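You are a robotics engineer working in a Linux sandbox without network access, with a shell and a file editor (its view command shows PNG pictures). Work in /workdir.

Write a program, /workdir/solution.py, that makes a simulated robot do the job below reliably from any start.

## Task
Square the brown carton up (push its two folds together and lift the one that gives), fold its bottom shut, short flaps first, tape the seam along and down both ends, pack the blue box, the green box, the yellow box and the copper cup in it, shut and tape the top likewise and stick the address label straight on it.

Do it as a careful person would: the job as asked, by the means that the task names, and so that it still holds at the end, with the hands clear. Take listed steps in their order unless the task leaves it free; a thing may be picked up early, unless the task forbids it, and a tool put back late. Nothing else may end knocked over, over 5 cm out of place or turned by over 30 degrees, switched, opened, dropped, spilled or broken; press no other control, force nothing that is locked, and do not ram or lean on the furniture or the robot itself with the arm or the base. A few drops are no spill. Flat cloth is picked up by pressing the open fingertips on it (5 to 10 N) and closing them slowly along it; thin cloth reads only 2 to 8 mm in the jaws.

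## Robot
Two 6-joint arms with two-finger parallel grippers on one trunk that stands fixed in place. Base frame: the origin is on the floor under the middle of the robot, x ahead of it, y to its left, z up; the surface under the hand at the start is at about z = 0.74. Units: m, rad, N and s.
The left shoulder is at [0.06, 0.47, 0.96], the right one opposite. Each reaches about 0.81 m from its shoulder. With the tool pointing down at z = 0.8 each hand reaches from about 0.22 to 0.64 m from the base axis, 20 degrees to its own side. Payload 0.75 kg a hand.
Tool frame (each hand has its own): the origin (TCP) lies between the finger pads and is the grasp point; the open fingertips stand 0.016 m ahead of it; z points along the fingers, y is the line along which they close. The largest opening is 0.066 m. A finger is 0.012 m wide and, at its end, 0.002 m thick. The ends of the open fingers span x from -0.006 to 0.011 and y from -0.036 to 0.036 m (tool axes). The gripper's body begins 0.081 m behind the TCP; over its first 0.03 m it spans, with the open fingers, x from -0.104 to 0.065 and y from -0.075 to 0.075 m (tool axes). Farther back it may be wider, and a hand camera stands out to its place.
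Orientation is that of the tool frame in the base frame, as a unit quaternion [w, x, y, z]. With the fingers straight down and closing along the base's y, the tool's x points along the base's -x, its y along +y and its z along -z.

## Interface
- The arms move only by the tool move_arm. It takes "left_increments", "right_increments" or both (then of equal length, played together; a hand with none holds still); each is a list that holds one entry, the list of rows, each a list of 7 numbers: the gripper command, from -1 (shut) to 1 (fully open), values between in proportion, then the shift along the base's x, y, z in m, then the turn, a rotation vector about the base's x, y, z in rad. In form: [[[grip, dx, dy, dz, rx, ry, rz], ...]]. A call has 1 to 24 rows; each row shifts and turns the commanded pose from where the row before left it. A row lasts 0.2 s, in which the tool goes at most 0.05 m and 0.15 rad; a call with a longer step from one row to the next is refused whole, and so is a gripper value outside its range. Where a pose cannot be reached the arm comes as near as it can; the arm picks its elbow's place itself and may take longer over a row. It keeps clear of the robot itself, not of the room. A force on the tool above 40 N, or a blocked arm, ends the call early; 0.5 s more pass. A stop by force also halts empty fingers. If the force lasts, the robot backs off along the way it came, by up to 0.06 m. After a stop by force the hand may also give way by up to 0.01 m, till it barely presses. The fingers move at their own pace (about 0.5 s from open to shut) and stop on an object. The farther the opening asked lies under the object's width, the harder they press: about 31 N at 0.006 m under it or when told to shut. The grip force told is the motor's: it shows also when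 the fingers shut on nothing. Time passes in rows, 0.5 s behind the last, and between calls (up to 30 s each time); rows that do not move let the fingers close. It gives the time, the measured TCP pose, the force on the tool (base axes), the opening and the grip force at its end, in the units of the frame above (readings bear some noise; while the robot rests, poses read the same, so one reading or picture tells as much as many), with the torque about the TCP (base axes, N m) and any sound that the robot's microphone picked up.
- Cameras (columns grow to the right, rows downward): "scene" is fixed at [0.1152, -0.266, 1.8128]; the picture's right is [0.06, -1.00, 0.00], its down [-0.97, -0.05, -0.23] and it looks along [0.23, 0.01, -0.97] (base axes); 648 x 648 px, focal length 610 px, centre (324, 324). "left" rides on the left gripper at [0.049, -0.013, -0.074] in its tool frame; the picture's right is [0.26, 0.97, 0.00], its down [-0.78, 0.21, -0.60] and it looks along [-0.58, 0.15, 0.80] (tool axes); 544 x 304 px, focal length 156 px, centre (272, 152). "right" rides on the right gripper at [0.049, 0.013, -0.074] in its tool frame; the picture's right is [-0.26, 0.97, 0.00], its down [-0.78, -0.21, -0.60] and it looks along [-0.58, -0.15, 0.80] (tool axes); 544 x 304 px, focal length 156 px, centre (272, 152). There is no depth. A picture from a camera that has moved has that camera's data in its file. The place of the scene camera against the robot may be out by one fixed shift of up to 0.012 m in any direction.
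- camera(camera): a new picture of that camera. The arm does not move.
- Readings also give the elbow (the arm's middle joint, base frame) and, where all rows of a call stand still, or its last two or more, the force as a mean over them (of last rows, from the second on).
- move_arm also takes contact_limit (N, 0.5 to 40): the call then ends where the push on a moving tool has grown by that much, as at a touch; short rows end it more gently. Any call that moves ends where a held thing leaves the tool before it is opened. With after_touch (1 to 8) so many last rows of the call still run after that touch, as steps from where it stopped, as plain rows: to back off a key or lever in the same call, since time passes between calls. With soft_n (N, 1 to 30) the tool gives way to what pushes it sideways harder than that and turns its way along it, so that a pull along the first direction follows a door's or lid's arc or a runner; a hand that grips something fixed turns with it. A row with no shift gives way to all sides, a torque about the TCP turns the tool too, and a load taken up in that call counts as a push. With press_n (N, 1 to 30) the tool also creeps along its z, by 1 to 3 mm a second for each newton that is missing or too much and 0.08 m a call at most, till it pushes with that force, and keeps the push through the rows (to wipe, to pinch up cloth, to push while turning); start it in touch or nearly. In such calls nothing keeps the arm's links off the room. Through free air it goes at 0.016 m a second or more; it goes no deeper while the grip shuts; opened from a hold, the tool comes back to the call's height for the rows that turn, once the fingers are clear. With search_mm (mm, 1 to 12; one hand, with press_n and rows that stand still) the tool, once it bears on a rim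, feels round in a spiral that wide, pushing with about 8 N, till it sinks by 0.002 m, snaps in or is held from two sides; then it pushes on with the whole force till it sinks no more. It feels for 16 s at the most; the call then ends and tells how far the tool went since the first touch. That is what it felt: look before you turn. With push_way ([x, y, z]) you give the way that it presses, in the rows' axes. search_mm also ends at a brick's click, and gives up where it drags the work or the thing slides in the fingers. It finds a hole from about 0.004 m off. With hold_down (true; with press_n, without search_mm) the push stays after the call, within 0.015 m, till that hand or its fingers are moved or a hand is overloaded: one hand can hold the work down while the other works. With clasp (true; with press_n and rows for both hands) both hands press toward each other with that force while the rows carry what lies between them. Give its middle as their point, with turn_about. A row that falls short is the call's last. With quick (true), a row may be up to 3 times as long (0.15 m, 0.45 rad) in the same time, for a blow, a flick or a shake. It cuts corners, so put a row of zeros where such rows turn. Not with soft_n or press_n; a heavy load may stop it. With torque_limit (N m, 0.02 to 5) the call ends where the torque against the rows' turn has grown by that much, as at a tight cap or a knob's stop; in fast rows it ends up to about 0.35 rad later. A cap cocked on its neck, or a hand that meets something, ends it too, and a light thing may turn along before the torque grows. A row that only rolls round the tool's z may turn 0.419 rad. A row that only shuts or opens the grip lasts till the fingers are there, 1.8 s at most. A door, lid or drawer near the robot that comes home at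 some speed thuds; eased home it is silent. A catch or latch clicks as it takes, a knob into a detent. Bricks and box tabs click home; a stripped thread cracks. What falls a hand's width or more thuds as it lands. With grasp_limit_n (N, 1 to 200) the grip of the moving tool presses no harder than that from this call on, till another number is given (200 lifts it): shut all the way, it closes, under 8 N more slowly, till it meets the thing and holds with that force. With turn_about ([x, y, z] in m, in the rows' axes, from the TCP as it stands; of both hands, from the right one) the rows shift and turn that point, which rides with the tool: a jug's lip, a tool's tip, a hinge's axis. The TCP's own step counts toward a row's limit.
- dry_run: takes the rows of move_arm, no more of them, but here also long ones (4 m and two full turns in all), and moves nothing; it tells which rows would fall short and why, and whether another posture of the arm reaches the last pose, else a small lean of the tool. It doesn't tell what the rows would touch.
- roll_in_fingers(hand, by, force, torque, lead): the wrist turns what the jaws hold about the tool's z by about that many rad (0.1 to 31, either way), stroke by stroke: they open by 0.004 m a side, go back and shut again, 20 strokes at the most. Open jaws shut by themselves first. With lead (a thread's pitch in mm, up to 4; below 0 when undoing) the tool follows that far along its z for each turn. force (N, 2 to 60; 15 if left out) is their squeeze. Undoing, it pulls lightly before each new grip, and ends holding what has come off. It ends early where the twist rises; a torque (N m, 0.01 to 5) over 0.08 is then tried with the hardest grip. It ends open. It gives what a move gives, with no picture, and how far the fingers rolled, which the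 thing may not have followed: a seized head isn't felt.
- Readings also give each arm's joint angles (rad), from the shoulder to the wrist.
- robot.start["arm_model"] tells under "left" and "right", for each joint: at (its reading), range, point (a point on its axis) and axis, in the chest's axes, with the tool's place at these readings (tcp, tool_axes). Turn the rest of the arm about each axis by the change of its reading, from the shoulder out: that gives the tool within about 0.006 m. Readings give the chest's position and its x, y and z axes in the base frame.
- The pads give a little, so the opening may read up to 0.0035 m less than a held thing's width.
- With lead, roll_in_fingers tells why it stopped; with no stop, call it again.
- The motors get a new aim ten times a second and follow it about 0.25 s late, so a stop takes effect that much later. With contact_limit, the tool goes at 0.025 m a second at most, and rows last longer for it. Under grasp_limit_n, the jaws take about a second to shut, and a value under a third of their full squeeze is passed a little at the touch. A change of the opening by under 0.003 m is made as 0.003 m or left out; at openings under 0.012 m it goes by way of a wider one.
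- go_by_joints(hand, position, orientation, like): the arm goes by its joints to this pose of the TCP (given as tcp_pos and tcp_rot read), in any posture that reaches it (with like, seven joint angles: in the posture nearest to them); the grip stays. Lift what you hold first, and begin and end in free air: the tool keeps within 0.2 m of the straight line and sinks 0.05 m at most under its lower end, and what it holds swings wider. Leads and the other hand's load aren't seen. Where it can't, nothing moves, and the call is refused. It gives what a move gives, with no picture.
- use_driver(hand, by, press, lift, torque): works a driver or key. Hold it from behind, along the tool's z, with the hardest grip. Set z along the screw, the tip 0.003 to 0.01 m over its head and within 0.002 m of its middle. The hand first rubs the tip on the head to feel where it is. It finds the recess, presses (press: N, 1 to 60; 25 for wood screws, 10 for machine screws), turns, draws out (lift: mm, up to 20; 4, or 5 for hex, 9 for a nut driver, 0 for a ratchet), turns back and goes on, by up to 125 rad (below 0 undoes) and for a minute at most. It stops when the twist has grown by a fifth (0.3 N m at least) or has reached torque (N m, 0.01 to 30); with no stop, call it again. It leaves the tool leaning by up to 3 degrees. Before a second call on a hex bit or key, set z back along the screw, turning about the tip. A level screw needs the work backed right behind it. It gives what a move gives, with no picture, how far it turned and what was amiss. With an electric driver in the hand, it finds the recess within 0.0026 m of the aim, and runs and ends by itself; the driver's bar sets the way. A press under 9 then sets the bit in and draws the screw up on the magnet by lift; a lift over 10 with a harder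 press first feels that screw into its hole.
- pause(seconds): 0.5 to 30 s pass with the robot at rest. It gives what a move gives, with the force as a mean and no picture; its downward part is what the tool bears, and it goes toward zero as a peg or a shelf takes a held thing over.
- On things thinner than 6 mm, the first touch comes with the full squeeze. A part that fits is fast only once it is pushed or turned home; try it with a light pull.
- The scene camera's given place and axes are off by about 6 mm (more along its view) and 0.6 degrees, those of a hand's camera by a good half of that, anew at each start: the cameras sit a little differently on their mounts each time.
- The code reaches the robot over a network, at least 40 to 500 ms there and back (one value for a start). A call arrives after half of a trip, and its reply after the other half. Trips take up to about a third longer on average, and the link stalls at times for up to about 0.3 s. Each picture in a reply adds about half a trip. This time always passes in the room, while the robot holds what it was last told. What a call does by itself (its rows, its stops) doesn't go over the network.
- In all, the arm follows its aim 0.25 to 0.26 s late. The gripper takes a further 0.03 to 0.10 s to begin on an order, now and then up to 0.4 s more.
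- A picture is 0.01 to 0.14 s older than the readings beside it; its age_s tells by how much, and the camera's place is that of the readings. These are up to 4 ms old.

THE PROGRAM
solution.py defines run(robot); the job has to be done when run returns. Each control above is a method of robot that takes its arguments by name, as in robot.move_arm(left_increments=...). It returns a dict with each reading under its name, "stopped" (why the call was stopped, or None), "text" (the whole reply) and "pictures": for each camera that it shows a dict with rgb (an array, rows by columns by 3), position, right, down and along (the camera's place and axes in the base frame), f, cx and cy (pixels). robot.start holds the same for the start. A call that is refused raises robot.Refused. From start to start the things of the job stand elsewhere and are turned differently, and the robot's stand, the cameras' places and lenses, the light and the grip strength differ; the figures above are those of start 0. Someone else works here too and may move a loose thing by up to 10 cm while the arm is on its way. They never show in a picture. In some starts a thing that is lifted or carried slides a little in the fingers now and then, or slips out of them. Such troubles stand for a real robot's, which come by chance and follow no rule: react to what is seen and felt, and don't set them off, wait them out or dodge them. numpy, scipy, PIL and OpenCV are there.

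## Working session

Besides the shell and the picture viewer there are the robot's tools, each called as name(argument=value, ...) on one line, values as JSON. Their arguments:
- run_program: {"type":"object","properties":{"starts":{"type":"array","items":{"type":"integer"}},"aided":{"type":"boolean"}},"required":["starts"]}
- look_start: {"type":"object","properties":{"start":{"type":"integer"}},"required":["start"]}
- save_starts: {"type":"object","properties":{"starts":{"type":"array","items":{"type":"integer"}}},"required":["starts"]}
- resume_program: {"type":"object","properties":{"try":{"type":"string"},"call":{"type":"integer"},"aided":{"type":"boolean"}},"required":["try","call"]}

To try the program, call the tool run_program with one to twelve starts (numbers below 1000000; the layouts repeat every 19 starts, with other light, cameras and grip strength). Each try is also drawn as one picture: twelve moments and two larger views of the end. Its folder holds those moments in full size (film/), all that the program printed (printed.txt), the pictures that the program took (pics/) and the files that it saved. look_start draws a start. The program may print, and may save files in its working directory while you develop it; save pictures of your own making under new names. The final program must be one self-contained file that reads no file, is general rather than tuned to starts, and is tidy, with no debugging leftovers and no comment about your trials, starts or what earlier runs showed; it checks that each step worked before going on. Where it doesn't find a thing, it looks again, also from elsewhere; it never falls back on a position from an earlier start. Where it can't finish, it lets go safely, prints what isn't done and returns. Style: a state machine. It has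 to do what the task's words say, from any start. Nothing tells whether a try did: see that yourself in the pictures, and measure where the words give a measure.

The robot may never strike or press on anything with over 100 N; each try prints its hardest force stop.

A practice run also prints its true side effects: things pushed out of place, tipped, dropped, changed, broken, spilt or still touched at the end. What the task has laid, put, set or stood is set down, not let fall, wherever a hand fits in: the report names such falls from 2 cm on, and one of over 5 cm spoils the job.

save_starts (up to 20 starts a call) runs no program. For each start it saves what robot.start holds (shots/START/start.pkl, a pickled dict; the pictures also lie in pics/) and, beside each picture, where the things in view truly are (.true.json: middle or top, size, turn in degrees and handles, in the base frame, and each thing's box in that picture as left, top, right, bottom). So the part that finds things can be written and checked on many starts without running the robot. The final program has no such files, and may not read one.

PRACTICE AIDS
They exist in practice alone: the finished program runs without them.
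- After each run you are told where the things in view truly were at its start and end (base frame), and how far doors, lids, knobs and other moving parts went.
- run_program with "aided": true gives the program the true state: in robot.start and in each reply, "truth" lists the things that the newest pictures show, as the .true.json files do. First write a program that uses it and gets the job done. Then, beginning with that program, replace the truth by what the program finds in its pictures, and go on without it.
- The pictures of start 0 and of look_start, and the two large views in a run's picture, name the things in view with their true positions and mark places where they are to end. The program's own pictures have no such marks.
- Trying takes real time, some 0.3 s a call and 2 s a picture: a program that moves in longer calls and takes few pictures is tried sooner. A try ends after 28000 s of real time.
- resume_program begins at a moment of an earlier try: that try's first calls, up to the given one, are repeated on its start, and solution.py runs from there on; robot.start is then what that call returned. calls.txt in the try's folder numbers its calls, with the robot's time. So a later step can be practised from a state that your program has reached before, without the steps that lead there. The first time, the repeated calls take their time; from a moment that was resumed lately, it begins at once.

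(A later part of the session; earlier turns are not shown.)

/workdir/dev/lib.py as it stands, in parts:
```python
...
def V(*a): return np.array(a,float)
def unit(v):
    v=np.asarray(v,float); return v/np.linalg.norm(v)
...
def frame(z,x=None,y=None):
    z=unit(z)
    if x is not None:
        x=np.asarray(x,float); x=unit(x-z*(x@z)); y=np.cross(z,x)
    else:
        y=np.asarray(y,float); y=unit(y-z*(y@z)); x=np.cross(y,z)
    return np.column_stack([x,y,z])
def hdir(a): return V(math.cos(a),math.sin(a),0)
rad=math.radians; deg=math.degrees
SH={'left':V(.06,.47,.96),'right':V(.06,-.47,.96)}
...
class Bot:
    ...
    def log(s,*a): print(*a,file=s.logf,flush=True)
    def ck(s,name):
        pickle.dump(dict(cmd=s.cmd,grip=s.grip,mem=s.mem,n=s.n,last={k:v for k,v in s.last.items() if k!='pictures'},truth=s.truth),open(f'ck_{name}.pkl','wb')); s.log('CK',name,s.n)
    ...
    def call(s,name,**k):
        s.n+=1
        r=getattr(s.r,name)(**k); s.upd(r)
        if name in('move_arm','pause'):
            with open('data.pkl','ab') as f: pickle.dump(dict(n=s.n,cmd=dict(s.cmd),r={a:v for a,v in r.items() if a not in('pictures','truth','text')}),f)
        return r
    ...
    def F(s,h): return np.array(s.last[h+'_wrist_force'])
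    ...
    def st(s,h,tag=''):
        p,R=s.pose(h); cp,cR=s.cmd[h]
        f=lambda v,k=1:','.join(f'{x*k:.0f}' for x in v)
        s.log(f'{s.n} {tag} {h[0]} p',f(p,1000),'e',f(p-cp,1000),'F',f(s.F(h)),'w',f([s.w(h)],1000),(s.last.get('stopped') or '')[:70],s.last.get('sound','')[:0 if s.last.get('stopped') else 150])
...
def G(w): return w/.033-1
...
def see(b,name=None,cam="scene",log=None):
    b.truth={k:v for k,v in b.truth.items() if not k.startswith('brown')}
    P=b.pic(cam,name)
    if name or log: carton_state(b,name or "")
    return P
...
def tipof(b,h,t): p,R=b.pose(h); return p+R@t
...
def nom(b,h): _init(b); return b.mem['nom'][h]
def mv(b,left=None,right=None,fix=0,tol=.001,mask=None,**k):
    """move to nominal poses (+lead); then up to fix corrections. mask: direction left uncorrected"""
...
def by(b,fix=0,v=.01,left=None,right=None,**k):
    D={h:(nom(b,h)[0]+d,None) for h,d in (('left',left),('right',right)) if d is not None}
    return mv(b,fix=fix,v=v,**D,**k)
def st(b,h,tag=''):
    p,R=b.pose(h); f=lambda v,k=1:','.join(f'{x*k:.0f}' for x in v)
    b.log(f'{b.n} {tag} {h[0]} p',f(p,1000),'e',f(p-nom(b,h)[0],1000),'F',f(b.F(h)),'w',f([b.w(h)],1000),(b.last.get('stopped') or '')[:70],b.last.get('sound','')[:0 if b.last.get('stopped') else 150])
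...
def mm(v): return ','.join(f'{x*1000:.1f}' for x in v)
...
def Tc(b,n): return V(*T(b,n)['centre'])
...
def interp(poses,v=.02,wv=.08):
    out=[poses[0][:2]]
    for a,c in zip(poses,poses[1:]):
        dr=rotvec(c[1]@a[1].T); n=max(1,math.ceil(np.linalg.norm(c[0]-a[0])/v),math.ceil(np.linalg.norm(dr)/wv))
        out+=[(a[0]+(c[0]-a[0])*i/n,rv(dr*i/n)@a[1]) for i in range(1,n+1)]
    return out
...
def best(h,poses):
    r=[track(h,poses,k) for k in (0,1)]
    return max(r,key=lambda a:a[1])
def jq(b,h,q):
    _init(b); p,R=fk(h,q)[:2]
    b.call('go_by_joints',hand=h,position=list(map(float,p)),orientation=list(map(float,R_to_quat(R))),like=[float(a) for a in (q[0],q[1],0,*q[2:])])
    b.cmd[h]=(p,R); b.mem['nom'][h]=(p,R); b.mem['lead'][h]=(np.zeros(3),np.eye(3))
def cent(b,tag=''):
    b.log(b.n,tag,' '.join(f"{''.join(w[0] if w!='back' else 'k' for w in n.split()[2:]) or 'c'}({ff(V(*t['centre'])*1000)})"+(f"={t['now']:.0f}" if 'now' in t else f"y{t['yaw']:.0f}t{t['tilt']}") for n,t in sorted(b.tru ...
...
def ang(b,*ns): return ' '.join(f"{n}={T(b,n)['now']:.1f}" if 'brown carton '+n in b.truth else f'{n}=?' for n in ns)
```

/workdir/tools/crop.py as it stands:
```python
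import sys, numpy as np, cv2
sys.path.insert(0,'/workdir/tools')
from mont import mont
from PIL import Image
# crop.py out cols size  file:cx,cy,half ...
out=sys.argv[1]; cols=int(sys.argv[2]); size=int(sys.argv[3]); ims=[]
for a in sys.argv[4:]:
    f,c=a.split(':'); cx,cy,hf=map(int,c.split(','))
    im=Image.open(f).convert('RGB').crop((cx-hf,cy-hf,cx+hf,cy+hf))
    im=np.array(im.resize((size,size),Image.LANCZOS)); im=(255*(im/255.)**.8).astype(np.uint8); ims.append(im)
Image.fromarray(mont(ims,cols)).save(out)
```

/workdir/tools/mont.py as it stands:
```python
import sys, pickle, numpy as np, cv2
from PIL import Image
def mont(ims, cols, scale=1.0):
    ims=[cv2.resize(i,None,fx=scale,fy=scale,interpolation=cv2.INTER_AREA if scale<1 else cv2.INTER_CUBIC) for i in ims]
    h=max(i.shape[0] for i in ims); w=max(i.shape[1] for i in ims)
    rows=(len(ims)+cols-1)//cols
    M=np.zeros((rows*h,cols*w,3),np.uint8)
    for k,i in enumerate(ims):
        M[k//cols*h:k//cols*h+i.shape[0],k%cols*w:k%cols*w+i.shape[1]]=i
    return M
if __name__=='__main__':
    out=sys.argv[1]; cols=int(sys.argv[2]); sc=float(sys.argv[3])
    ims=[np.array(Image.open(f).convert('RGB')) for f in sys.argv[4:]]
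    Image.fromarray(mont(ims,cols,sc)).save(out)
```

View /workdir/view/a.png

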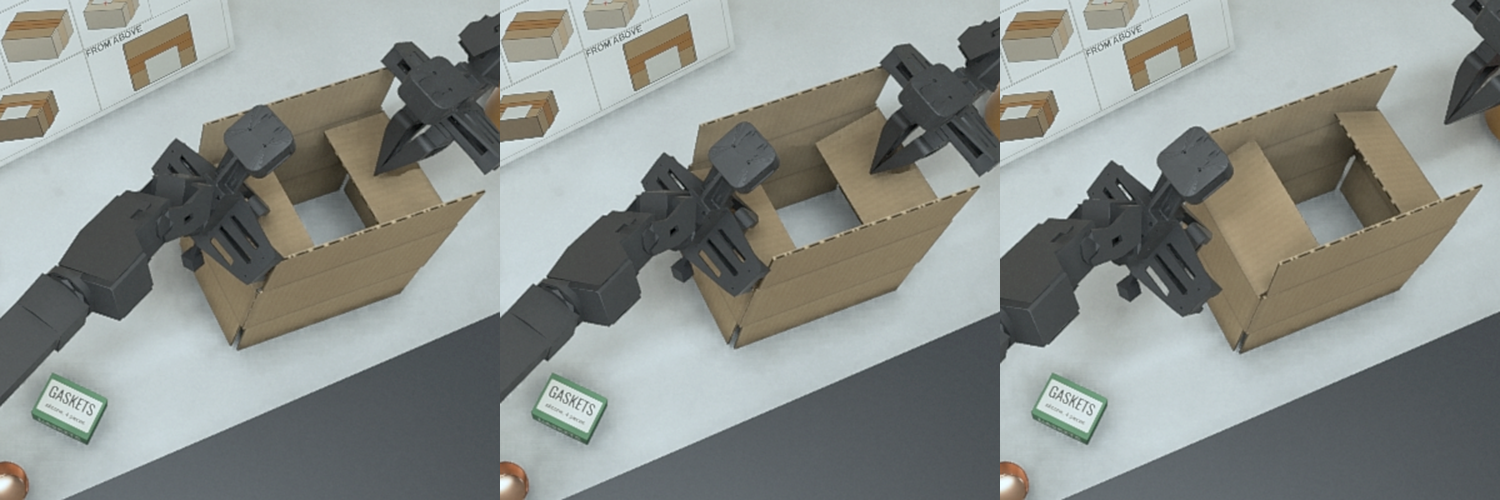

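```bash
cd /workdir
cat > solution.py <<'E'
import sys; sys.path.insert(0,'/workdir/dev')
from lib import *
def run(robot):
    b=Bot(robot,ck='/workdir/runs/036_start6/ck_c.pkl')
    mv(b,left=(nom(b,'left')[0]+V(0,.12,.05),None),right=(nom(b,'right')[0]+Z*.08,None,G(.04)))
    C=V(.342,-.217,0); 
    def P(a,z,C=C): 
        o=hdir(rad(a)); return C+o*.0765+Z*z,frame(-Z,y=-o*sg)
    bestq=None
    for sg in (1,-1):
        Q,m=best('right',[P(181,1.06),P(181,.975)]+[P(a,.975) for a in range(181,271,15)]); b.log(sg,m,Q[0])
        if bestq is None or m>bestq[0]: bestq=(m,sg,Q[0])
    sg=bestq[1]; jq(b,'right',bestq[2]); mv(b,right=P(181,1.03),fix=2); mv(b,right=P(181,.978),fix=1); mv(b,right=(None,None,-1),hold=2); st(b,'right')
    W=V(.36,-.18,0)
    for i,a in enumerate((203,225,248,270)): mv(b,right=P(a,.98,C+(W-C)*(i+1)/4),v=.01,fix=1)
    see(b,'s0'); cent(b)
    mv(b,right=(None,None,G(.03)),hold=2); by(b,right=Z*.07); mv(b,right=(nom(b,'right')[0]-Y*.08,None,-1)); see(b); cent(b); b.ck('a')
    Fw=Tc(b,'front wall') if 'brown carton front wall' in b.truth else V(*b.truth['brown carton']['centre']); Kw=Tc(b,'back wall'); n=unit((Kw-Fw)*V(1,1,0))
    N={'right':n,'left':-n}; Hg={'right':V(Fw[0],Fw[1],.918),'left':V(Kw[0],Kw[1],.918)}; e=np.cross(n,Z)
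    RR={h:frame(N[h]*math.sin(rad(t))-Z*math.cos(rad(t)),x=-N[h]) for h,t in (('left',55),('right',45))}
    def P(h,a,r=.05,off=.003):
        n=N[h]; a=rad(a); d=Z*math.cos(a)+n*math.sin(a); o=-n*math.cos(a)+Z*math.sin(a)
        return Hg[h]+d*r+o*off-RR[h]@V(0,0,.016),RR[h]
    for h in SH:
        Q,m=best(h,[(P(h,-30)[0]+Z*.08,RR[h]),P(h,-30),P(h,95)]); b.log(h,m); jq(b,h,Q[0])
    mv(b,**{h:P(h,-30) for h in SH},fix=2); b.ck('b'); b.mem['Hg']=Hg; b.mem['N']=N
    a0=-10
    for top in (15,30,45,60,75,88):
        r=mv(b,**{h:[P(h,a) for a in range(a0,top+1,5)] for h in SH},v=.005,fix=1); a0=top; see(b,f's{top}'); st(b,'right'); st(b,'left')
        if r['stopped']: break
    b.ck('c')
E
```

```text
(no output)
```

resume_program(try="036_start6", call=223, aided=true)

```text
start 6: the program ran to its end; ended at 355 s after 31 calls; force stops 3, the hardest at 40 N; side effects: spares carton back bottom is still touched; spares carton front bottom is still touched; picture: runs/037_start6/film.png
truly, at the start (base frame, m): brown carton middle [0.404, -0.076, 0.742], turned -85.0 degrees; blue box middle [0.508, 0.161, 0.756], turned -2.0 degrees; brown carton inside top [0.359, -0.08, 0.818], turned -85.0 degrees; green box middle [0.279, 0.096, 0.754], turned -139.0 degrees; yellow box middle [0.394, 0.172, 0.752], turned 152.0 degrees; copper cup middle [0.222, 0.193, 0.761], turned -90.0 degrees; address label middle [0.4, 0.306, 0.815], turned -93.0 degrees; brown carton left bottom flap middle [0.316, -0.048, 0.748], turned to 0.0 degrees (shut 90.0, open 0.0); brown carton front bottom flap middle [0.315, -0.084, 0.742], turned to 0.0 degrees (shut 90.0, open 0.0); brown carton left wall middle [0.401, -0.041, 0.748], turned to 2.0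 degrees (shut 90.0, open 0.0); label feeder middle [0.426, 0.305, 0.777], turned -93.0 degrees; brown carton back bottom flap middle [0.328, -0.233, 0.751], turned to 0.0 degrees (shut 90.0, open 0.0); brown carton back wall middle [0.416, -0.225, 0.751], turned to 178.0 degrees (shut 90.0, open 0.0); brown carton left top flap middle [0.486, -0.034, 0.748], turned to 0.0 degrees (shut 90.0, open 0.0); brown carton front top flap middle [0.492, -0.069, 0.742], turned to 0.0 degrees (shut 90.0, open 0.0); brown carton back top flap middle [0.505, -0.218, 0.751], turned to 0.0 degrees (shut 90.0, open 0.0)
truly, at the end (base frame, m): brown carton middle [0.367, -0.25, 0.866], turned -7.0 degrees; blue box middle [0.508, 0.161, 0.756], turned -2.0 degrees; brown carton inside top [0.376, -0.174, 0.911], turned -7.0 degrees; green box middle [0.279, 0.096, 0.754], turned -139.0 degrees; yellow box middle [0.394, 0.172, 0.752], turned 152.0 degrees; copper cup middle [0.222, 0.193, 0.761], turned -90.0 degrees; address label middle [0.4, 0.306, 0.815], turned -93.0 degrees; brown carton front bottom flap middle [0.367, -0.247, 0.955], turned to 4.3 degrees (shut 90.0, open 0.0); brown carton back bottom flap middle [0.385, -0.101, 0.955], turned to 5.2 degrees (shut 90.0, open 0.0); brown carton back wall middle [0.385, -0.098, 0.866], turned to 90.0 degrees (shut 90.0, open 0.0); brown carton right bottom flap middle [0.454, -0.183, 0.932], turned to 61.0 degrees (shut 90.0, open 0.0); brown carton left bottom flap middle [0.298, -0.165, 0.932], turned to 61.0 degrees (shut 90.0, open 0.0); brown carton right wall middle [0.487, -0.187, 0.866], turned to 90.0 degrees (shut 90.0, open 0.0); brown carton left wall middle [0.265, -0.161, 0.866], turned to 90.0 degrees (shut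 90.0, open 0.0); brown carton front top flap middle [0.367, -0.25, 0.778], turned to -0.0 degrees (shut 90.0, open 0.0); brown carton back top flap middle [0.385, -0.099, 0.778], turned to 1.3 degrees (shut 90.0, open 0.0)
truly, parts that move: brown carton left bottom flap turns from 90 (shut) to 0 (open) degrees: 0 at the start, 0 to 109.8 on the way, 61 at the end; brown carton front bottom flap turns from 90 (shut) to 0 (open) degrees: 0 at the start, -2.2 to 5.4 on the way, 4.3 at the end; brown carton left wall turns from 90 (shut) to 0 (open) degrees: 2 at the start, 2 to 98.5 on the way, 90 at the end; brown carton back bottom flap turns from 90 (shut) to 0 (open) degrees: 0 at the start, -1.9 to 5.5 on the way, 5.2 at the end; brown carton back wall turns from 90 (shut) to 0 (open) degrees: 178 at the start, 81.5 to 178 on the way, 90 at the end; brown carton left top flap turns from 90 (shut) to 0 (open) degrees: 0 at the start, 0 to 0 on the way, -0 at the end; brown carton front top flap turns from 90 (shut) to 0 (open) degrees: 0 at the start, -0.7 to 0.6 on the way, -0 at the end; brown carton back top flap turns from 90 (shut) to 0 (open) degrees: 0 at the start, 0 to 1.3 on the way, 1.3 at the end
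```

```bash
cd /workdir; cd $(ls -d runs/*|tail -1); pwd; cat log.txt|cut -c1-260; python3 ../../tools/crop.py ../../view/a.png 3 500 p_s0.png:440,300,200 p_s30.png:440,300,200 $(ls -t p_s*.png|head -1):440,300,200
```

```text
/workdir/runs/037_start6
1 0.6146468997124854 [ 0.886  -0.1144  1.7014  0.      1.5547  2.4394]
-1 0.6443485828556106 [ 0.886  -0.1144  1.7014  0.      1.5547 -0.7022]
231  r p 265,-218,976 e -1,-0,-2 F -1,-2,4 w 2  
240 s0 c[0.369, -0.253, 0.871] yaw0.0 tilt91 fbf=-1 ftf=0 kbf=1 kw=92 lbf=61 ltf=-0 lw=88 rbf=61 rw=88
240  c(369,-253,871)y0t91 kbf(372,-99,958)=1 kw(374,-100,869)=92 fbf(367,-253,960)=-1 ftf(371,-255,783)=0 lbf(292,-177,934)=61 ltf(262,-178,783)=-0 lw(260,-177,867)=88 rbf(448,-174,937)=61 rw(483,-176,873)=88
244  c(371,-254,866)y1t90 kbf(375,-101,955)=1 ktf(375,-101,778)=1 kw(375,-100,866)=92 fbf(371,-254,955)=-1 ftf(371,-254,778)=0 lbf(295,-179,932)=61 lw(261,-178,866)=88 rbf(452,-175,932)=61 rw(485,-175,866)=88
CK a 244
left 0.4158379528454339
right 0.7790369601683669
CK b 249
252 s15 c[0.371, -0.252, 0.866] yaw-2.0 tilt90 fbf=5 ftf=0 kbf=6 ktf=1 kw=90 lbf=61 lw=90 rbf=61 rw=90
252  r p 375,-262,975 e 4,-7,-4 F -5,-18,-0 w 0  
252  l p 385,-91,977 e 10,6,1 F -10,30,2 w 0  
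254 s30 c[0.367, -0.25, 0.866] yaw-7.0 tilt90 fbf=4 ftf=-0 kbf=5 ktf=1 kw=90 lbf=61 lw=90 rbf=61 rw=90
254  r p 380,-263,969 e 0,0,0 F -2,-2,-1 w 0  stopped in row 4 (left hand): the force on the tool passed its limit at 40 N (the readings are from after the stop); the commanded pose is now the mea
254  l p 404,-91,971 e 0,0,0 F 0,2,0 w 0  stopped in row 4 (left hand): the force on the tool passed its limit at 40 N (the readings are from after the stop); the commanded pose is now the mea
CK c 254
```

View /workdir/view/a.png

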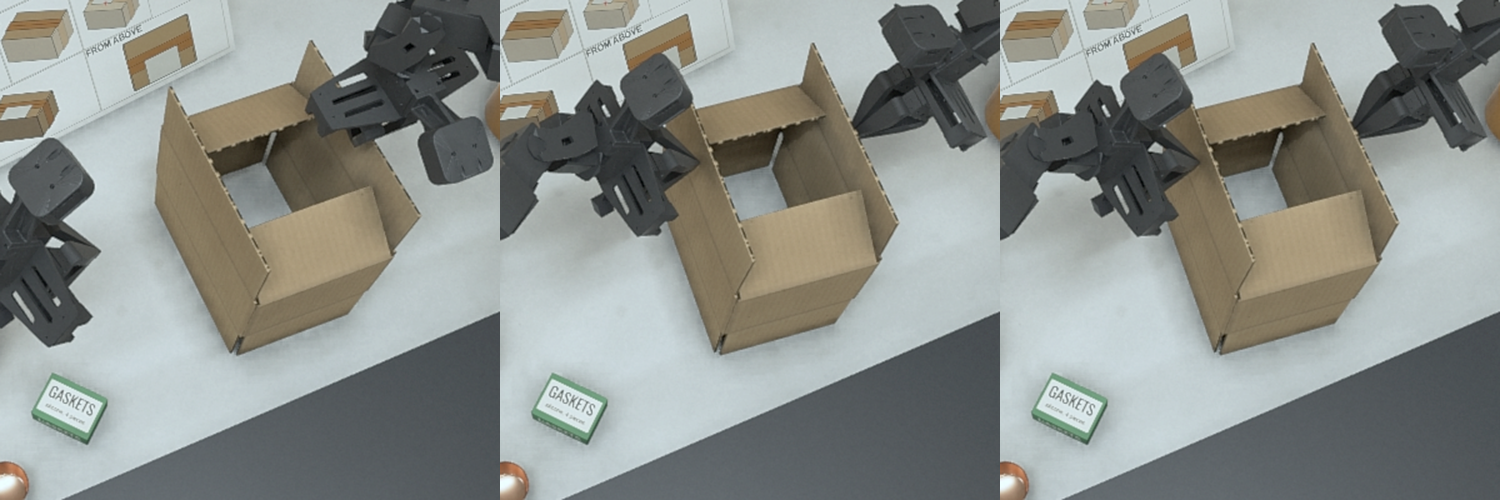

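```bash
cd /workdir
cat > solution.py <<'E'
import sys; sys.path.insert(0,'/workdir/dev')
from lib import *
def run(robot):
    b=Bot(robot,ck='/workdir/runs/036_start6/ck_b.pkl')
    N={'right':V(0,1,0),'left':-V(0,1,0)}; Hg={'right':V(.346,-.326,.9145),'left':V(.343,-.102,.9145)}
    def P(h,a,r=.05,off=.003,t=45):
        n=N[h]; R=frame(n*math.sin(rad(t))-Z*math.cos(rad(t)),x=-n)
        a=rad(a); d=Z*math.cos(a)+n*math.sin(a); o=-n*math.cos(a)+Z*math.sin(a)
        return Hg[h]+d*r+o*off-R@V(0,0,.016),R
    PP=lambda h,a:P(h,a,r=np.interp(a,[30,75],[.05,.034]),t=np.interp(a,[80,120],[45,36]))
    A=lambda t:(see(b),b.log(b.n,round(b.last['clock']),t,ang(b,'right bottom flap','left bottom flap')))
    mv(b,**{h:[PP(h,a) for a in range(-10,91,5)] for h in SH},v=.006,fix=1); A(90)
    for a in (105,120,135,150):
        r=mv(b,**{h:PP(h,a) for h in SH},v=.004,fix=1); A(a); st(b,'right'); st(b,'left')
        if r['stopped'] or b.F('right')[2]>18 or b.F('left')[2]>18: break
    see(b,'s0'); b.ck('a')
    for hold in (0,30,90,240):
        mv(b,**{h:PP(h,a) for h in SH},v=.004,fix=1); A('in')
        for i in range(hold//30): b.call('pause',seconds=30)
        mv(b,**{h:PP(h,40) for h in SH},v=.01); A(f'rest after {hold}')
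    b.call('pause',seconds=30); A('30 later'); see(b,'s1'); b.ck('b')
E
```

```text
(no output)
```

resume_program(try="036_start6", call=198, aided=true)

```text
start 6: the program ran to its end; ended at 704 s after 48 calls; force stops 3, the hardest at 40 N; side effects: none; picture: runs/038_start6/film.png
truly, at the start (base frame, m): brown carton middle [0.404, -0.076, 0.742], turned -85.0 degrees; blue box middle [0.508, 0.161, 0.756], turned -2.0 degrees; brown carton inside top [0.359, -0.08, 0.818], turned -85.0 degrees; green box middle [0.279, 0.096, 0.754], turned -139.0 degrees; yellow box middle [0.394, 0.172, 0.752], turned 152.0 degrees; copper cup middle [0.222, 0.193, 0.761], turned -90.0 degrees; address label middle [0.4, 0.306, 0.815], turned -93.0 degrees; brown carton left bottom flap middle [0.316, -0.048, 0.748], turned to 0.0 degrees (shut 90.0, open 0.0); brown carton front bottom flap middle [0.315, -0.084, 0.742], turned to 0.0 degrees (shut 90.0, open 0.0); brown carton left wall middle [0.401, -0.041, 0.748], turned to 2.0 degrees (shut 90.0, open 0.0); label feeder middle [0.426, 0.305, 0.777], turned -93.0 degrees; brown carton back bottom flap middle [0.328, -0.233, 0.751], turned to 0.0 degrees (shut 90.0, open 0.0); brown carton back wall middle [0.416, -0.225, 0.751], turned to 178.0 degrees (shut 90.0, open 0.0); brown carton left top flap middle [0.486, -0.034, 0.748], turned to 0.0 degrees (shut 90.0, open 0.0); brown carton front top flap middle [0.492, -0.069, 0.742], turned to 0.0 degrees (shut 90.0, open 0.0); brown carton back top flap middle [0.505, -0.218, 0.751], turned to 0.0 degrees (shut 90.0, open 0.0)
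truly, at the end (base frame, m): brown carton middle [0.266, -0.214, 0.866], turned -89.0 degrees; blue box middle [0.508, 0.161, 0.756], turned -2.0 degrees; brown carton inside top [0.342, -0.213, 0.911], turned -89.0 degrees; green box middle [0.279, 0.096, 0.754], turned -139.0 degrees; copper cup middle [0.222, 0.193, 0.761], turned -90.0 degrees; address label middle [0.4, 0.306, 0.815], turned -93.0 degrees; brown carton left bottom flap middle [0.34, -0.139, 0.919], turned to 81.1 degrees (shut 90.0, open 0.0); brown carton right bottom flap middle [0.344, -0.288, 0.919], turned to 81.5 degrees (shut 90.0, open 0.0); brown carton left wall middle [0.34, -0.102, 0.866], turned to 89.2 degrees (shut 90.0, open 0.0); brown carton right wall middle [0.345, -0.325, 0.866], turned to 89.2 degrees (shut 90.0, open 0.0); brown carton back bottom flap middle [0.419, -0.213, 0.955], turned to 0.0 degrees (shut 90.0, open 0.0); brown carton front bottom flap middle [0.266, -0.214, 0.955], turned to 0.7 degrees (shut 90.0, open 0.0); brown carton back wall middle [0.419, -0.213, 0.866], turned to 90.8 degrees (shut 90.0, open 0.0); brown carton left top flap middle [0.34, -0.102, 0.782], turned to -0.0 degrees (shut 90.0, open 0.0); brown carton right top flap middle [0.345, -0.325, 0.782], turned to 0.0 degrees (shut 90.0, open 0.0); brown carton back top flap middle [0.418, -0.213, 0.778], turned to 1.3 degrees (shut 90.0, open 0.0)
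truly, parts that move: brown carton left bottom flap turns from 90 (shut) to 0 (open) degrees: 0 at the start, 0 to 134.6 on the way, 81.1 at the end; brown carton front bottom flap turns from 90 (shut) to 0 (open) degrees: 0 at the start, 0 to 1.1 on the way, 0.7 at the end; brown carton left wall turns from 90 (shut) to 0 (open) degrees: 2 at the start, 2 to 98.5 on the way, 89.2 at the end; brown carton back bottom flap turns from 90 (shut) to 0 (open) degrees: 0 at the start, 0 to 0 on the way, 0 at the end; brown carton back wall turns from 90 (shut) to 0 (open) degrees: 178 at the start, 81.5 to 178 on the way, 90.8 at the end; brown carton left top flap turns from 90 (shut) to 0 (open) degrees: 0 at the start, 0 to 0 on the way, -0 at the end; brown carton front top flap turns from 90 (shut) to 0 (open) degrees: 0 at the start, 0 to 1.5 on the way, 1.5 at the end; brown carton back top flap turns from 90 (shut) to 0 (open) degrees: 0 at the start, -1 to 5.1 on the way, 1.3 at the end
```

```bash
cd /workdir; cd $(ls -d runs/*|tail -1); pwd; cat log.txt|cut -c1-160; python3 ../../tools/crop.py ../../view/a.png 2 500 p_s0.png:440,300,200 p_s1.png:440,300,200
```

```text
/workdir/runs/038_start6
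201 273 90 right bottom flap=110.8 left bottom flap=103.9
204 275 105 right bottom flap=129.8 left bottom flap=130.0
204  r p 344,-302,918 e -2,0,-3 F -4,4,3 w 0  
204  l p 340,-127,914 e -3,-1,-7 F -5,4,3 w 0  
207 277 120 right bottom flap=136.0 left bottom flap=134.2
207  r p 347,-303,915 e 1,1,2 F 3,6,16 w 0  
207  l p 343,-125,914 e -0,-1,1 F -7,8,3 w 0  
210 280 135 right bottom flap=133.6 left bottom flap=131.9
210  r p 348,-301,915 e 0,0,0 F -3,2,-1 w 0  stopped in row 2 (left hand): the force on the tool passed its limit at 40 N (the readings are from after the stop)
210  l p 342,-126,914 e 0,0,0 F -1,0,2 w 0  stopped in row 2 (left hand): the force on the tool passed its limit at 40 N (the readings are from after the stop);
211 s0 c[0.267, -0.216, 0.866] yaw-87.0 tilt90 fbf=1 kbf=0 kw=90 lbf=132 ltf=-0 lw=90 rbf=134 rtf=0 rw=90
CK a 211
214 283 in right bottom flap=135.1 left bottom flap=133.4
216 285 rest after 0 right bottom flap=80.4 left bottom flap=80.7
219 290 in right bottom flap=134.1 left bottom flap=131.9
222 322 rest after 30 right bottom flap=81.3 left bottom flap=79.9
225 327 in right bottom flap=135.5 left bottom flap=134.4
230 421 rest after 90 right bottom flap=81.6 left bottom flap=97.8
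233 426 in right bottom flap=134.2 left bottom flap=132.0
243 673 rest after 240 right bottom flap=81.5 left bottom flap=81.1
245 704 30 later right bottom flap=81.5 left bottom flap=81.1
246 s1 c[0.266, -0.214, 0.866] yaw-89.0 tilt90 fbf=1 kbf=0 ktf=1 kw=91 lbf=81 ltf=-0 lw=89 rbf=82 rtf=0 rw=89
CK b 246
```

View /workdir/view/a.png

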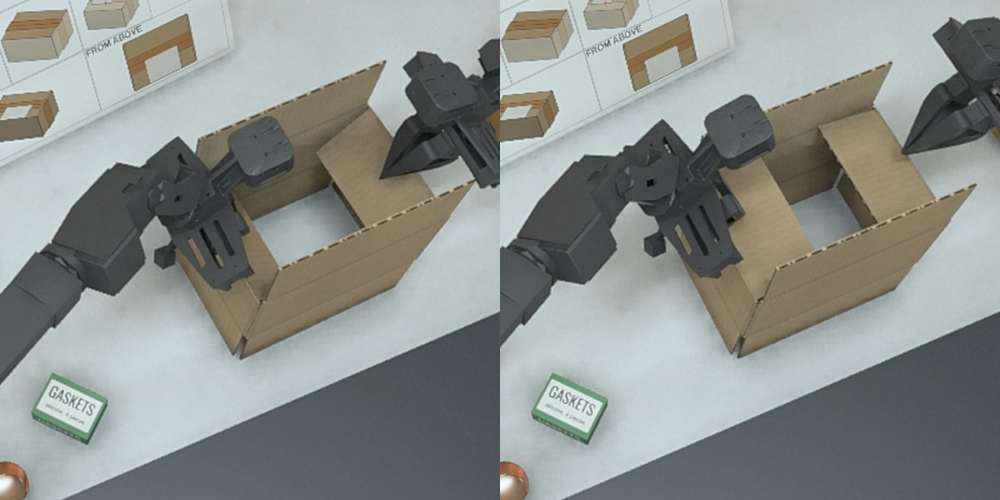

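```bash
cd /workdir
cp runs/037_start6/solution.py solution.py; sed -i "s#036_start6/ck_c#038_start6/ck_b#; s/C=V(.342,-.217,0)/C=V(.342,-.2135,0)/; s/for top in (15,30,45,60,75,88)/for top in (5,15,30,45,60,75,85)/" solution.py
```

```text
(no output)
```

resume_program(try="038_start6", call=246, aided=true)

```text
start 6: the program ran to its end; ended at 743 s after 37 calls; force stops 4, the hardest at 40 N; side effects: spares carton back bottom is still touched; spares carton front bottom is still touched; picture: runs/039_start6/film.png
truly, at the start (base frame, m): brown carton middle [0.404, -0.076, 0.742], turned -85.0 degrees; blue box middle [0.508, 0.161, 0.756], turned -2.0 degrees; brown carton inside top [0.359, -0.08, 0.818], turned -85.0 degrees; green box middle [0.279, 0.096, 0.754], turned -139.0 degrees; yellow box middle [0.394, 0.172, 0.752], turned 152.0 degrees; copper cup middle [0.222, 0.193, 0.761], turned -90.0 degrees; address label middle [0.4, 0.306, 0.815], turned -93.0 degrees; brown carton left bottom flap middle [0.316, -0.048, 0.748], turned to 0.0 degrees (shut 90.0, open 0.0); brown carton front bottom flap middle [0.315, -0.084, 0.742], turned to 0.0 degrees (shut 90.0, open 0.0); brown carton left wall middle [0.401, -0.041, 0.748], turned to 2.0 degrees (shut 90.0, open 0.0); label feeder middle [0.426, 0.305, 0.777], turned -93.0 degrees; brown carton back bottom flap middle [0.328, -0.233, 0.751], turned to 0.0 degrees (shut 90.0, open 0.0); brown carton back wall middle [0.416, -0.225, 0.751], turned to 178.0 degrees (shut 90.0, open 0.0); brown carton left top flap middle [0.486, -0.034, 0.748], turned to 0.0 degrees (shut 90.0, open 0.0); brown carton front top flap middle [0.492, -0.069, 0.742], turned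 to 0.0 degrees (shut 90.0, open 0.0); brown carton back top flap middle [0.505, -0.218, 0.751], turned to 0.0 degrees (shut 90.0, open 0.0)
truly, at the end (base frame, m): brown carton middle [0.369, -0.253, 0.866], turned -4.0 degrees; blue box middle [0.508, 0.161, 0.756], turned -2.0 degrees; brown carton inside top [0.374, -0.176, 0.911], turned -4.0 degrees; green box middle [0.279, 0.096, 0.754], turned -139.0 degrees; yellow box middle [0.394, 0.172, 0.752], turned 152.0 degrees; copper cup middle [0.222, 0.193, 0.761], turned -90.0 degrees; address label middle [0.4, 0.306, 0.815], turned -93.0 degrees; brown carton front bottom flap middle [0.37, -0.237, 0.952], turned to 24.0 degrees (shut 90.0, open 0.0); brown carton back bottom flap middle [0.378, -0.115, 0.952], turned to 24.5 degrees (shut 90.0, open 0.0); brown carton back wall middle [0.379, -0.099, 0.866], turned to 90.1 degrees (shut 90.0, open 0.0); brown carton right bottom flap middle [0.448, -0.181, 0.918], turned to 83.2 degrees (shut 90.0, open 0.0); brown carton left bottom flap middle [0.3, -0.171, 0.918], turned to 83.2 degrees (shut 90.0, open 0.0); brown carton left wall middle [0.262, -0.168, 0.866], turned to 89.9 degrees (shut 90.0, open 0.0); brown carton front top flap middle [0.369, -0.252, 0.778], turned to 1.5 degrees (shut 90.0, open 0.0); brown carton back top flap middle [0.379, -0.099, 0.778], turned to -0.4 degrees (shut 90.0, open 0.0); brown carton right top flap middle [0.485, -0.184, 0.781], turned to 0.0 degrees (shut 90.0, open 0.0)
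truly, parts that move: brown carton left bottom flap turns from 90 (shut) to 0 (open) degrees: 0 at the start, 0 to 134.6 on the way, 83.2 at the end; brown carton front bottom flap turns from 90 (shut) to 0 (open) degrees: 0 at the start, -2 to 24.1 on the way, 24 at the end; brown carton left wall turns from 90 (shut) to 0 (open) degrees: 2 at the start, 2 to 98.5 on the way, 89.9 at the end; brown carton back bottom flap turns from 90 (shut) to 0 (open) degrees: 0 at the start, 0 to 24.5 on the way, 24.5 at the end; brown carton back wall turns from 90 (shut) to 0 (open) degrees: 178 at the start, 81.5 to 178 on the way, 90.1 at the end; brown carton left top flap turns from 90 (shut) to 0 (open) degrees: 0 at the start, 0 to 0 on the way, -0 at the end; brown carton front top flap turns from 90 (shut) to 0 (open) degrees: 0 at the start, -1.9 to 1.5 on the way, 1.5 at the end; brown carton back top flap turns from 90 (shut) to 0 (open) degrees: 0 at the start, -1 to 5.1 on the way, -0.4 at the end
```

```bash
cd /workdir; cd $(ls -d runs/*|tail -1); pwd; cat log.txt|cut -c1-130|tail -n +7; python3 ../../tools/crop.py ../../view/a.png 2 500 p_s15.png:440,300,200 $(ls -t p_s*.png|head -1):440,300,200
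```

```text
/workdir/runs/039_start6
CK a 267
left 0.407573512213943
right 0.7607665442164621
CK b 272
275 s5 c[0.365, -0.254, 0.866] yaw-1.0 tilt90 fbf=2 ftf=0 kbf=3 ktf=1 kw=92 lbf=81 lw=88 rbf=81 rw=88
275  r p 366,-266,976 e 1,-0,-4 F -4,-4,-2 w 0  
275  l p 374,-89,977 e 1,1,0 F -10,14,-1 w 0  
278 s15 c[0.366, -0.253, 0.866] yaw-2.0 tilt90 fbf=12 ftf=0 kbf=13 ktf=1 kw=91 lbf=81 lw=89 rbf=82 rw=89
278  r p 368,-257,977 e 2,-0,-1 F -4,-9,1 w 0  
278  l p 375,-98,977 e 2,1,1 F -8,17,0 w 0  
281 s30 c[0.366, -0.252, 0.866] yaw-3.0 tilt90 fbf=21 ftf=-0 kbf=22 ktf=1 kw=90 lbf=82 lw=90 rbf=82 rw=90
281  r p 371,-250,974 e 5,-5,0 F -7,-22,6 w 0  
281  l p 380,-108,979 e 8,4,7 F -3,23,9 w 0  
283 s45 c[0.369, -0.253, 0.866] yaw-4.0 tilt90 fbf=24 ftf=2 kbf=24 ktf=-0 kw=90 lbf=83 lw=90 rbf=83 rw=90
283  r p 373,-247,975 e 0,0,0 F -0,-4,2 w 0  stopped in row 4 (left hand): the force on the tool passed its limit at 40 N (the rea
283  l p 386,-111,975 e 0,0,0 F 7,-6,6 w 0  stopped in row 4 (left hand): the force on the tool passed its limit at 40 N (the read
CK c 283
```

View /workdir/view/a.png

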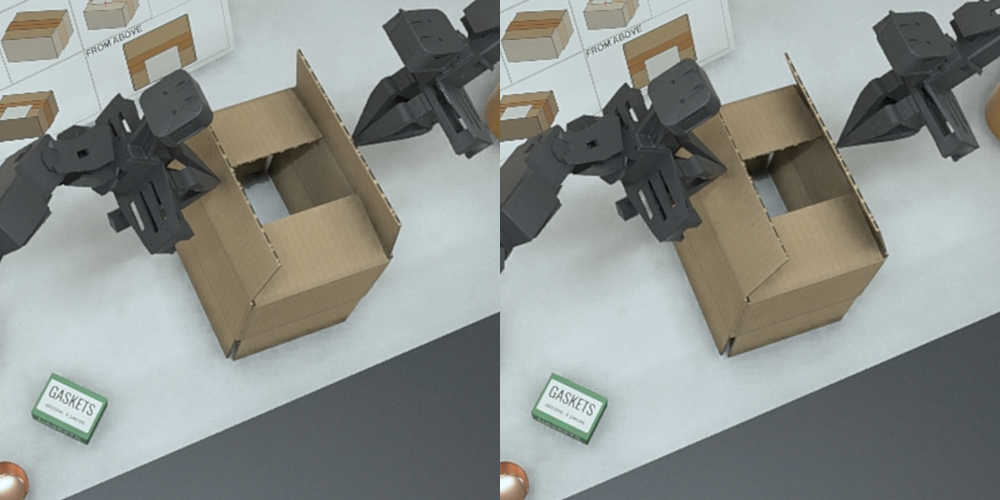

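```bash
cd /workdir
cat > solution.py <<'E'
import sys; sys.path.insert(0,'/workdir/dev')
from lib import *
def run(robot):
    b=Bot(robot,ck='/workdir/runs/039_start6/ck_a.pkl')
    cent(b)
    W=Tc(b,'left wall'); n=unit((Tc(b,'right wall')-W)*V(1,1,0)); e=np.cross(Z,n); Hg=V(W[0],W[1],.9145)
    t=rad(15); R=frame(e*math.sin(t)-Z*math.cos(t)-n*.15,x=-e)
    def P(i,z): return Hg+n*i+Z*z-R@V(0,0,.016),R
    Q,m=best('right',[P(.035,.12),P(.03,-.03)]); b.log(m); mv(b,right=(nom(b,'right')[0]+Z*.03,None)); jq(b,'right',Q[0])
    mv(b,right=P(.035,.02),fix=2)
    A=lambda t:(see(b),b.log(b.n,round(b.last['clock']),t,ang(b,'right bottom flap','left bottom flap')))
    for i,z in ((.035,0),(.033,-.01),(.028,-.02),(.023,-.027),(.018,-.033),(.014,-.036)):
        r=mv(b,right=P(i,z),v=.004,fix=1); A((i,z)); st(b,'right')
        if r['stopped'] or b.F('right')[2]>18: break
    see(b,'s0')
    mv(b,right=[P(.03,-.01),P(.035,.04)],v=.01); A('rest'); cent(b); b.ck('a')
E
```

```text
(no output)
```

resume_program(try="039_start6", call=267, aided=true)

```text
start 6: the program ran to its end; ended at 750 s after 26 calls; force stops 0; side effects: none; picture: runs/040_start6/film.png
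truly, at the start (base frame, m): brown carton middle [0.404, -0.076, 0.742], turned -85.0 degrees; blue box middle [0.508, 0.161, 0.756], turned -2.0 degrees; brown carton inside top [0.359, -0.08, 0.818], turned -85.0 degrees; green box middle [0.279, 0.096, 0.754], turned -139.0 degrees; yellow box middle [0.394, 0.172, 0.752], turned 152.0 degrees; copper cup middle [0.222, 0.193, 0.761], turned -90.0 degrees; address label middle [0.4, 0.306, 0.815], turned -93.0 degrees; brown carton left bottom flap middle [0.316, -0.048, 0.748], turned to 0.0 degrees (shut 90.0, open 0.0); brown carton front bottom flap middle [0.315, -0.084, 0.742], turned to 0.0 degrees (shut 90.0, open 0.0); brown carton left wall middle [0.401, -0.041, 0.748], turned to 2.0 degrees (shut 90.0, open 0.0); label feeder middle [0.426, 0.305, 0.777], turned -93.0 degrees; brown carton back bottom flap middle [0.328, -0.233, 0.751], turned to 0.0 degrees (shut 90.0, open 0.0); brown carton back wall middle [0.416, -0.225, 0.751], turned to 178.0 degrees (shut 90.0, open 0.0); brown carton left top flap middle [0.486, -0.034, 0.748], turned to 0.0 degrees (shut 90.0, open 0.0); brown carton front top flap middle [0.492, -0.069, 0.742], turned to 0.0 degrees (shut 90.0, open 0.0); brown carton back top flap middle [0.505, -0.218, 0.751], turned to 0.0 degrees (shut 90.0, open 0.0)
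truly, at the end (base frame, m): brown carton middle [0.342, -0.26, 0.866], turned 3.0 degrees; blue box middle [0.508, 0.161, 0.756], turned -2.0 degrees; brown carton inside top [0.337, -0.183, 0.911], turned 3.0 degrees; green box middle [0.279, 0.096, 0.754], turned -139.0 degrees; yellow box middle [0.394, 0.172, 0.752], turned 152.0 degrees; copper cup middle [0.222, 0.193, 0.761], turned -90.0 degrees; address label middle [0.4, 0.306, 0.815], turned -93.0 degrees; brown carton left bottom flap middle [0.264, -0.188, 0.918], turned to 82.9 degrees (shut 90.0, open 0.0); brown carton back bottom flap middle [0.335, -0.106, 0.955], turned to 0.0 degrees (shut 90.0, open 0.0); brown carton front bottom flap middle [0.342, -0.26, 0.955], turned to -1.5 degrees (shut 90.0, open 0.0); brown carton left wall middle [0.227, -0.189, 0.866], turned to 89.0 degrees (shut 90.0, open 0.0); brown carton back wall middle [0.335, -0.106, 0.866], turned to 91.0 degrees (shut 90.0, open 0.0); brown carton right bottom flap middle [0.412, -0.178, 0.919], turned to 81.2 degrees (shut 90.0, open 0.0); brown carton right wall middle [0.45, -0.176, 0.866], turned to 89.0 degrees (shut 90.0, open 0.0); brown carton left top flap middle [0.227, -0.189, 0.782], turned to -0.0 degrees (shut 90.0, open 0.0); brown carton back top flap middle [0.335, -0.107, 0.778], turned to 1.0 degrees (shut 90.0, open 0.0)
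truly, parts that move: brown carton left bottom flap turns from 90 (shut) to 0 (open) degrees: 0 at the start, 0 to 138.8 on the way, 82.9 at the end; brown carton front bottom flap turns from 90 (shut) to 0 (open) degrees: 0 at the start, -4.1 to 0.7 on the way, -1.5 at the end; brown carton left wall turns from 90 (shut) to 0 (open) degrees: 2 at the start, 2 to 90.1 on the way, 89 at the end; brown carton back bottom flap turns from 90 (shut) to 0 (open) degrees: 0 at the start, 0 to 0 on the way, 0 at the end; brown carton back wall turns from 90 (shut) to 0 (open) degrees: 178 at the start, 89.9 to 178 on the way, 91 at the end; brown carton left top flap turns from 90 (shut) to 0 (open) degrees: 0 at the start, 0 to 0 on the way, -0 at the end; brown carton front top flap turns from 90 (shut) to 0 (open) degrees: 0 at the start, -0.7 to 2.6 on the way, 1 at the end; brown carton back top flap turns from 90 (shut) to 0 (open) degrees: 0 at the start, 0 to 1.3 on the way, 1 at the end
```

```bash
cd /workdir; cd $(ls -d runs/*|tail -1); pwd; cat log.txt|cut -c1-230
```

```text
/workdir/runs/040_start6
267  c(366,-256,866)y0t90 kbf(373,-102,955)=0 ktf(373,-103,778)=1 kw(373,-102,866)=93 fbf(366,-257,955)=-1 ftf(366,-256,778)=0 lbf(296,-180,919)=81 lw(258,-178,866)=87 rbf(444,-178,919)=81 rw(482,-180,866)=87
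0.7544275705844246
275 736 (0.035, 0) right bottom flap=81.4 left bottom flap=97.1
275  r p 296,-183,930 e 1,-0,0 F 2,1,13 w 0  
278 738 (0.033, -0.01) right bottom flap=81.3 left bottom flap=118.1
278  r p 293,-183,916 e -1,-0,-3 F 4,3,5 w 0  
281 740 (0.028, -0.02) right bottom flap=81.3 left bottom flap=129.5
281  r p 287,-183,909 e -1,-0,-1 F 0,-1,5 w 0  
284 742 (0.023, -0.027) right bottom flap=81.3 left bottom flap=137.2
284  r p 283,-182,902 e -0,-0,-1 F 4,2,7 w 0  
287 744 (0.018, -0.033) right bottom flap=81.3 left bottom flap=136.9
287  r p 278,-183,895 e 0,-1,-2 F 2,-2,6 w 0  
290 746 (0.014, -0.036) right bottom flap=81.2 left bottom flap=138.3
290  r p 273,-182,891 e -1,-0,-2 F 1,-1,2 w 0  
291 s0 c[0.347, -0.258, 0.866] yaw3.0 tilt90 fbf=-2 ftf=1 kbf=0 ktf=1 kw=90 lbf=138 ltf=-0 lw=90 rbf=81
293 750 rest right bottom flap=81.2 left bottom flap=82.9
293  c(342,-260,866)y3t90 kbf(335,-106,955)=0 ktf(335,-107,778)=1 kw(335,-106,866)=91 fbf(342,-260,955)=-2 lbf(264,-188,918)=83 ltf(227,-189,782)=-0 lw(227,-189,866)=89 rbf(412,-178,919)=81 rw(450,-176,866)=89
CK a 293
```

```bash
cd /workdir
cat > solution.py <<'E'
import sys; sys.path.insert(0,'/workdir/dev')
from lib import *
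def run(robot):
    b=Bot(robot,ck='/workdir/runs/038_start6/ck_a.pkl')
    N={'right':V(0,1,0),'left':-V(0,1,0)}; Hg={'right':V(.346,-.326,.9145),'left':V(.343,-.102,.9145)}
    A=lambda t:(see(b),b.log(b.n,round(b.last['clock']),t,ang(b,'right bottom flap','left bottom flap')))
    tip={h:tipof(b,h,V(0,0,.016)) for h in SH}
    for h in SH: b.log(h,mm(tip[h]-Hg[h]))
    def P(h,t,r,o,sh):
        n=N[h]; t=rad(t); d=n*math.sin(t)-Z*math.cos(t); R=frame(d,x=-n)
        return Hg[h]+sh+d*r+(n*math.cos(t)+Z*math.sin(t))*o-R@V(0,0,.016),R
    sh=V(0,0,0)
    mv(b,**{h:P(h,36,.028,.017,sh) for h in SH},v=.004,fix=1); A(36)
    for i in range(1,6):
        sh=V(0,.012*i,0); mv(b,**{h:P(h,36,.028,.017,sh) for h in SH},v=.004,fix=1)
    A('moved'); cent(b)
    for t,o in ((30,.016),(24,.015),(18,.014),(12,.013),(8,.012)):
        r=mv(b,**{h:P(h,t,.028,o,sh) for h in SH},v=.004,wv=.04,fix=1); A(t); st(b,'right'); st(b,'left')
        if r['stopped']: break
        if t in(18,):
            mv(b,**{h:[P(h,30,.02,.025,sh),P(h,30,-.03,.04,sh)] for h in SH},v=.01); A('rest'); b.ck('a')
            mv(b,**{h:[P(h,30,.01,.028,sh),P(h,30,.028,.018,sh)] for h in SH},v=.005,fix=1)
    see(b,'s0')
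    mv(b,**{h:[P(h,25,.02,.025,sh),P(h,30,-.03,.04,sh)] for h in SH},v=.01); A('rest'); cent(b); b.ck('b')
E
```

```text
(no output)
```

resume_program(try="038_start6", call=211, aided=true)

```text
start 6: the program ran to its end; ended at 313 s after 36 calls; force stops 2, the hardest at 40 N; side effects: spares carton left bottom is still touched; picture: runs/041_start6/film.png
truly, at the start (base frame, m): brown carton middle [0.404, -0.076, 0.742], turned -85.0 degrees; blue box middle [0.508, 0.161, 0.756], turned -2.0 degrees; brown carton inside top [0.359, -0.08, 0.818], turned -85.0 degrees; green box middle [0.279, 0.096, 0.754], turned -139.0 degrees; yellow box middle [0.394, 0.172, 0.752], turned 152.0 degrees; copper cup middle [0.222, 0.193, 0.761], turned -90.0 degrees; address label middle [0.4, 0.306, 0.815], turned -93.0 degrees; brown carton left bottom flap middle [0.316, -0.048, 0.748], turned to 0.0 degrees (shut 90.0, open 0.0); brown carton front bottom flap middle [0.315, -0.084, 0.742], turned to 0.0 degrees (shut 90.0, open 0.0); brown carton left wall middle [0.401, -0.041, 0.748], turned to 2.0 degrees (shut 90.0, open 0.0); label feeder middle [0.426, 0.305, 0.777], turned -93.0 degrees; brown carton back bottom flap middle [0.328, -0.233, 0.751], turned to 0.0 degrees (shut 90.0, open 0.0); brown carton back wall middle [0.416, -0.225, 0.751], turned to 178.0 degrees (shut 90.0, open 0.0); brown carton left top flap middle [0.486, -0.034, 0.748], turned to 0.0 degrees (shut 90.0, open 0.0); brown carton front top flap middle [0.492, -0.069, 0.742], turned to 0.0 degrees (shut 90.0, open 0.0); brown carton back top flap middle [0.505, -0.218, 0.751], turned to 0.0 degrees (shut 90.0, open 0.0)
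truly, at the end (base frame, m): brown carton middle [0.257, -0.106, 0.866], turned -97.0 degrees; blue box middle [0.508, 0.161, 0.756], turned -2.0 degrees; brown carton inside top [0.333, -0.116, 0.911], turned -97.0 degrees; green box middle [0.279, 0.096, 0.754], turned -139.0 degrees; yellow box middle [0.394, 0.172, 0.752], turned 152.0 degrees; copper cup middle [0.222, 0.193, 0.761], turned -90.0 degrees; address label middle [0.4, 0.306, 0.815], turned -93.0 degrees; brown carton left bottom flap middle [0.34, -0.046, 0.907], turned to 99.8 degrees (shut 90.0, open 0.0); brown carton right wall middle [0.318, -0.231, 0.866], turned to 87.4 degrees (shut 90.0, open 0.0); brown carton right bottom flap middle [0.324, -0.193, 0.914], turned to 88.5 degrees (shut 90.0, open 0.0); brown carton left wall middle [0.347, -0.009, 0.866], turned to 87.4 degrees (shut 90.0, open 0.0); brown carton back bottom flap middle [0.408, -0.133, 0.955], turned to 0.4 degrees (shut 90.0, open 0.0); brown carton back wall middle [0.408, -0.133, 0.866], turned to 92.6 degrees (shut 90.0, open 0.0); brown carton front bottom flap middle [0.257, -0.107, 0.955], turned to 1.3 degrees (shut 90.0, open 0.0); brown carton right top flap middle [0.318, -0.231, 0.782], turned to 0.0 degrees (shut 90.0, open 0.0); brown carton left top flap middle [0.347, -0.009, 0.782], turned to -0.0 degrees (shut 90.0, open 0.0)
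truly, parts that move: brown carton left bottom flap turns from 90 (shut) to 0 (open) degrees: 0 at the start, 0 to 148.5 on the way, 99.8 at the end; brown carton front bottom flap turns from 90 (shut) to 0 (open) degrees: 0 at the start, 0 to 1.5 on the way, 1.3 at the end; brown carton left wall turns from 90 (shut) to 0 (open) degrees: 2 at the start, 2 to 98.5 on the way, 87.4 at the end; brown carton back bottom flap turns from 90 (shut) to 0 (open) degrees: 0 at the start, -1.2 to 1.4 on the way, 0.4 at the end; brown carton back wall turns from 90 (shut) to 0 (open) degrees: 178 at the start, 81.5 to 178 on the way, 92.6 at the end; brown carton left top flap turns from 90 (shut) to 0 (open) degrees: 0 at the start, 0 to 0 on the way, -0 at the end; brown carton front top flap turns from 90 (shut) to 0 (open) degrees: 0 at the start, -1.9 to 1.5 on the way, 0.2 at the end; brown carton back top flap turns from 90 (shut) to 0 (open) degrees: 0 at the start, -1 to 1.6 on the way, -0.5 at the end
```

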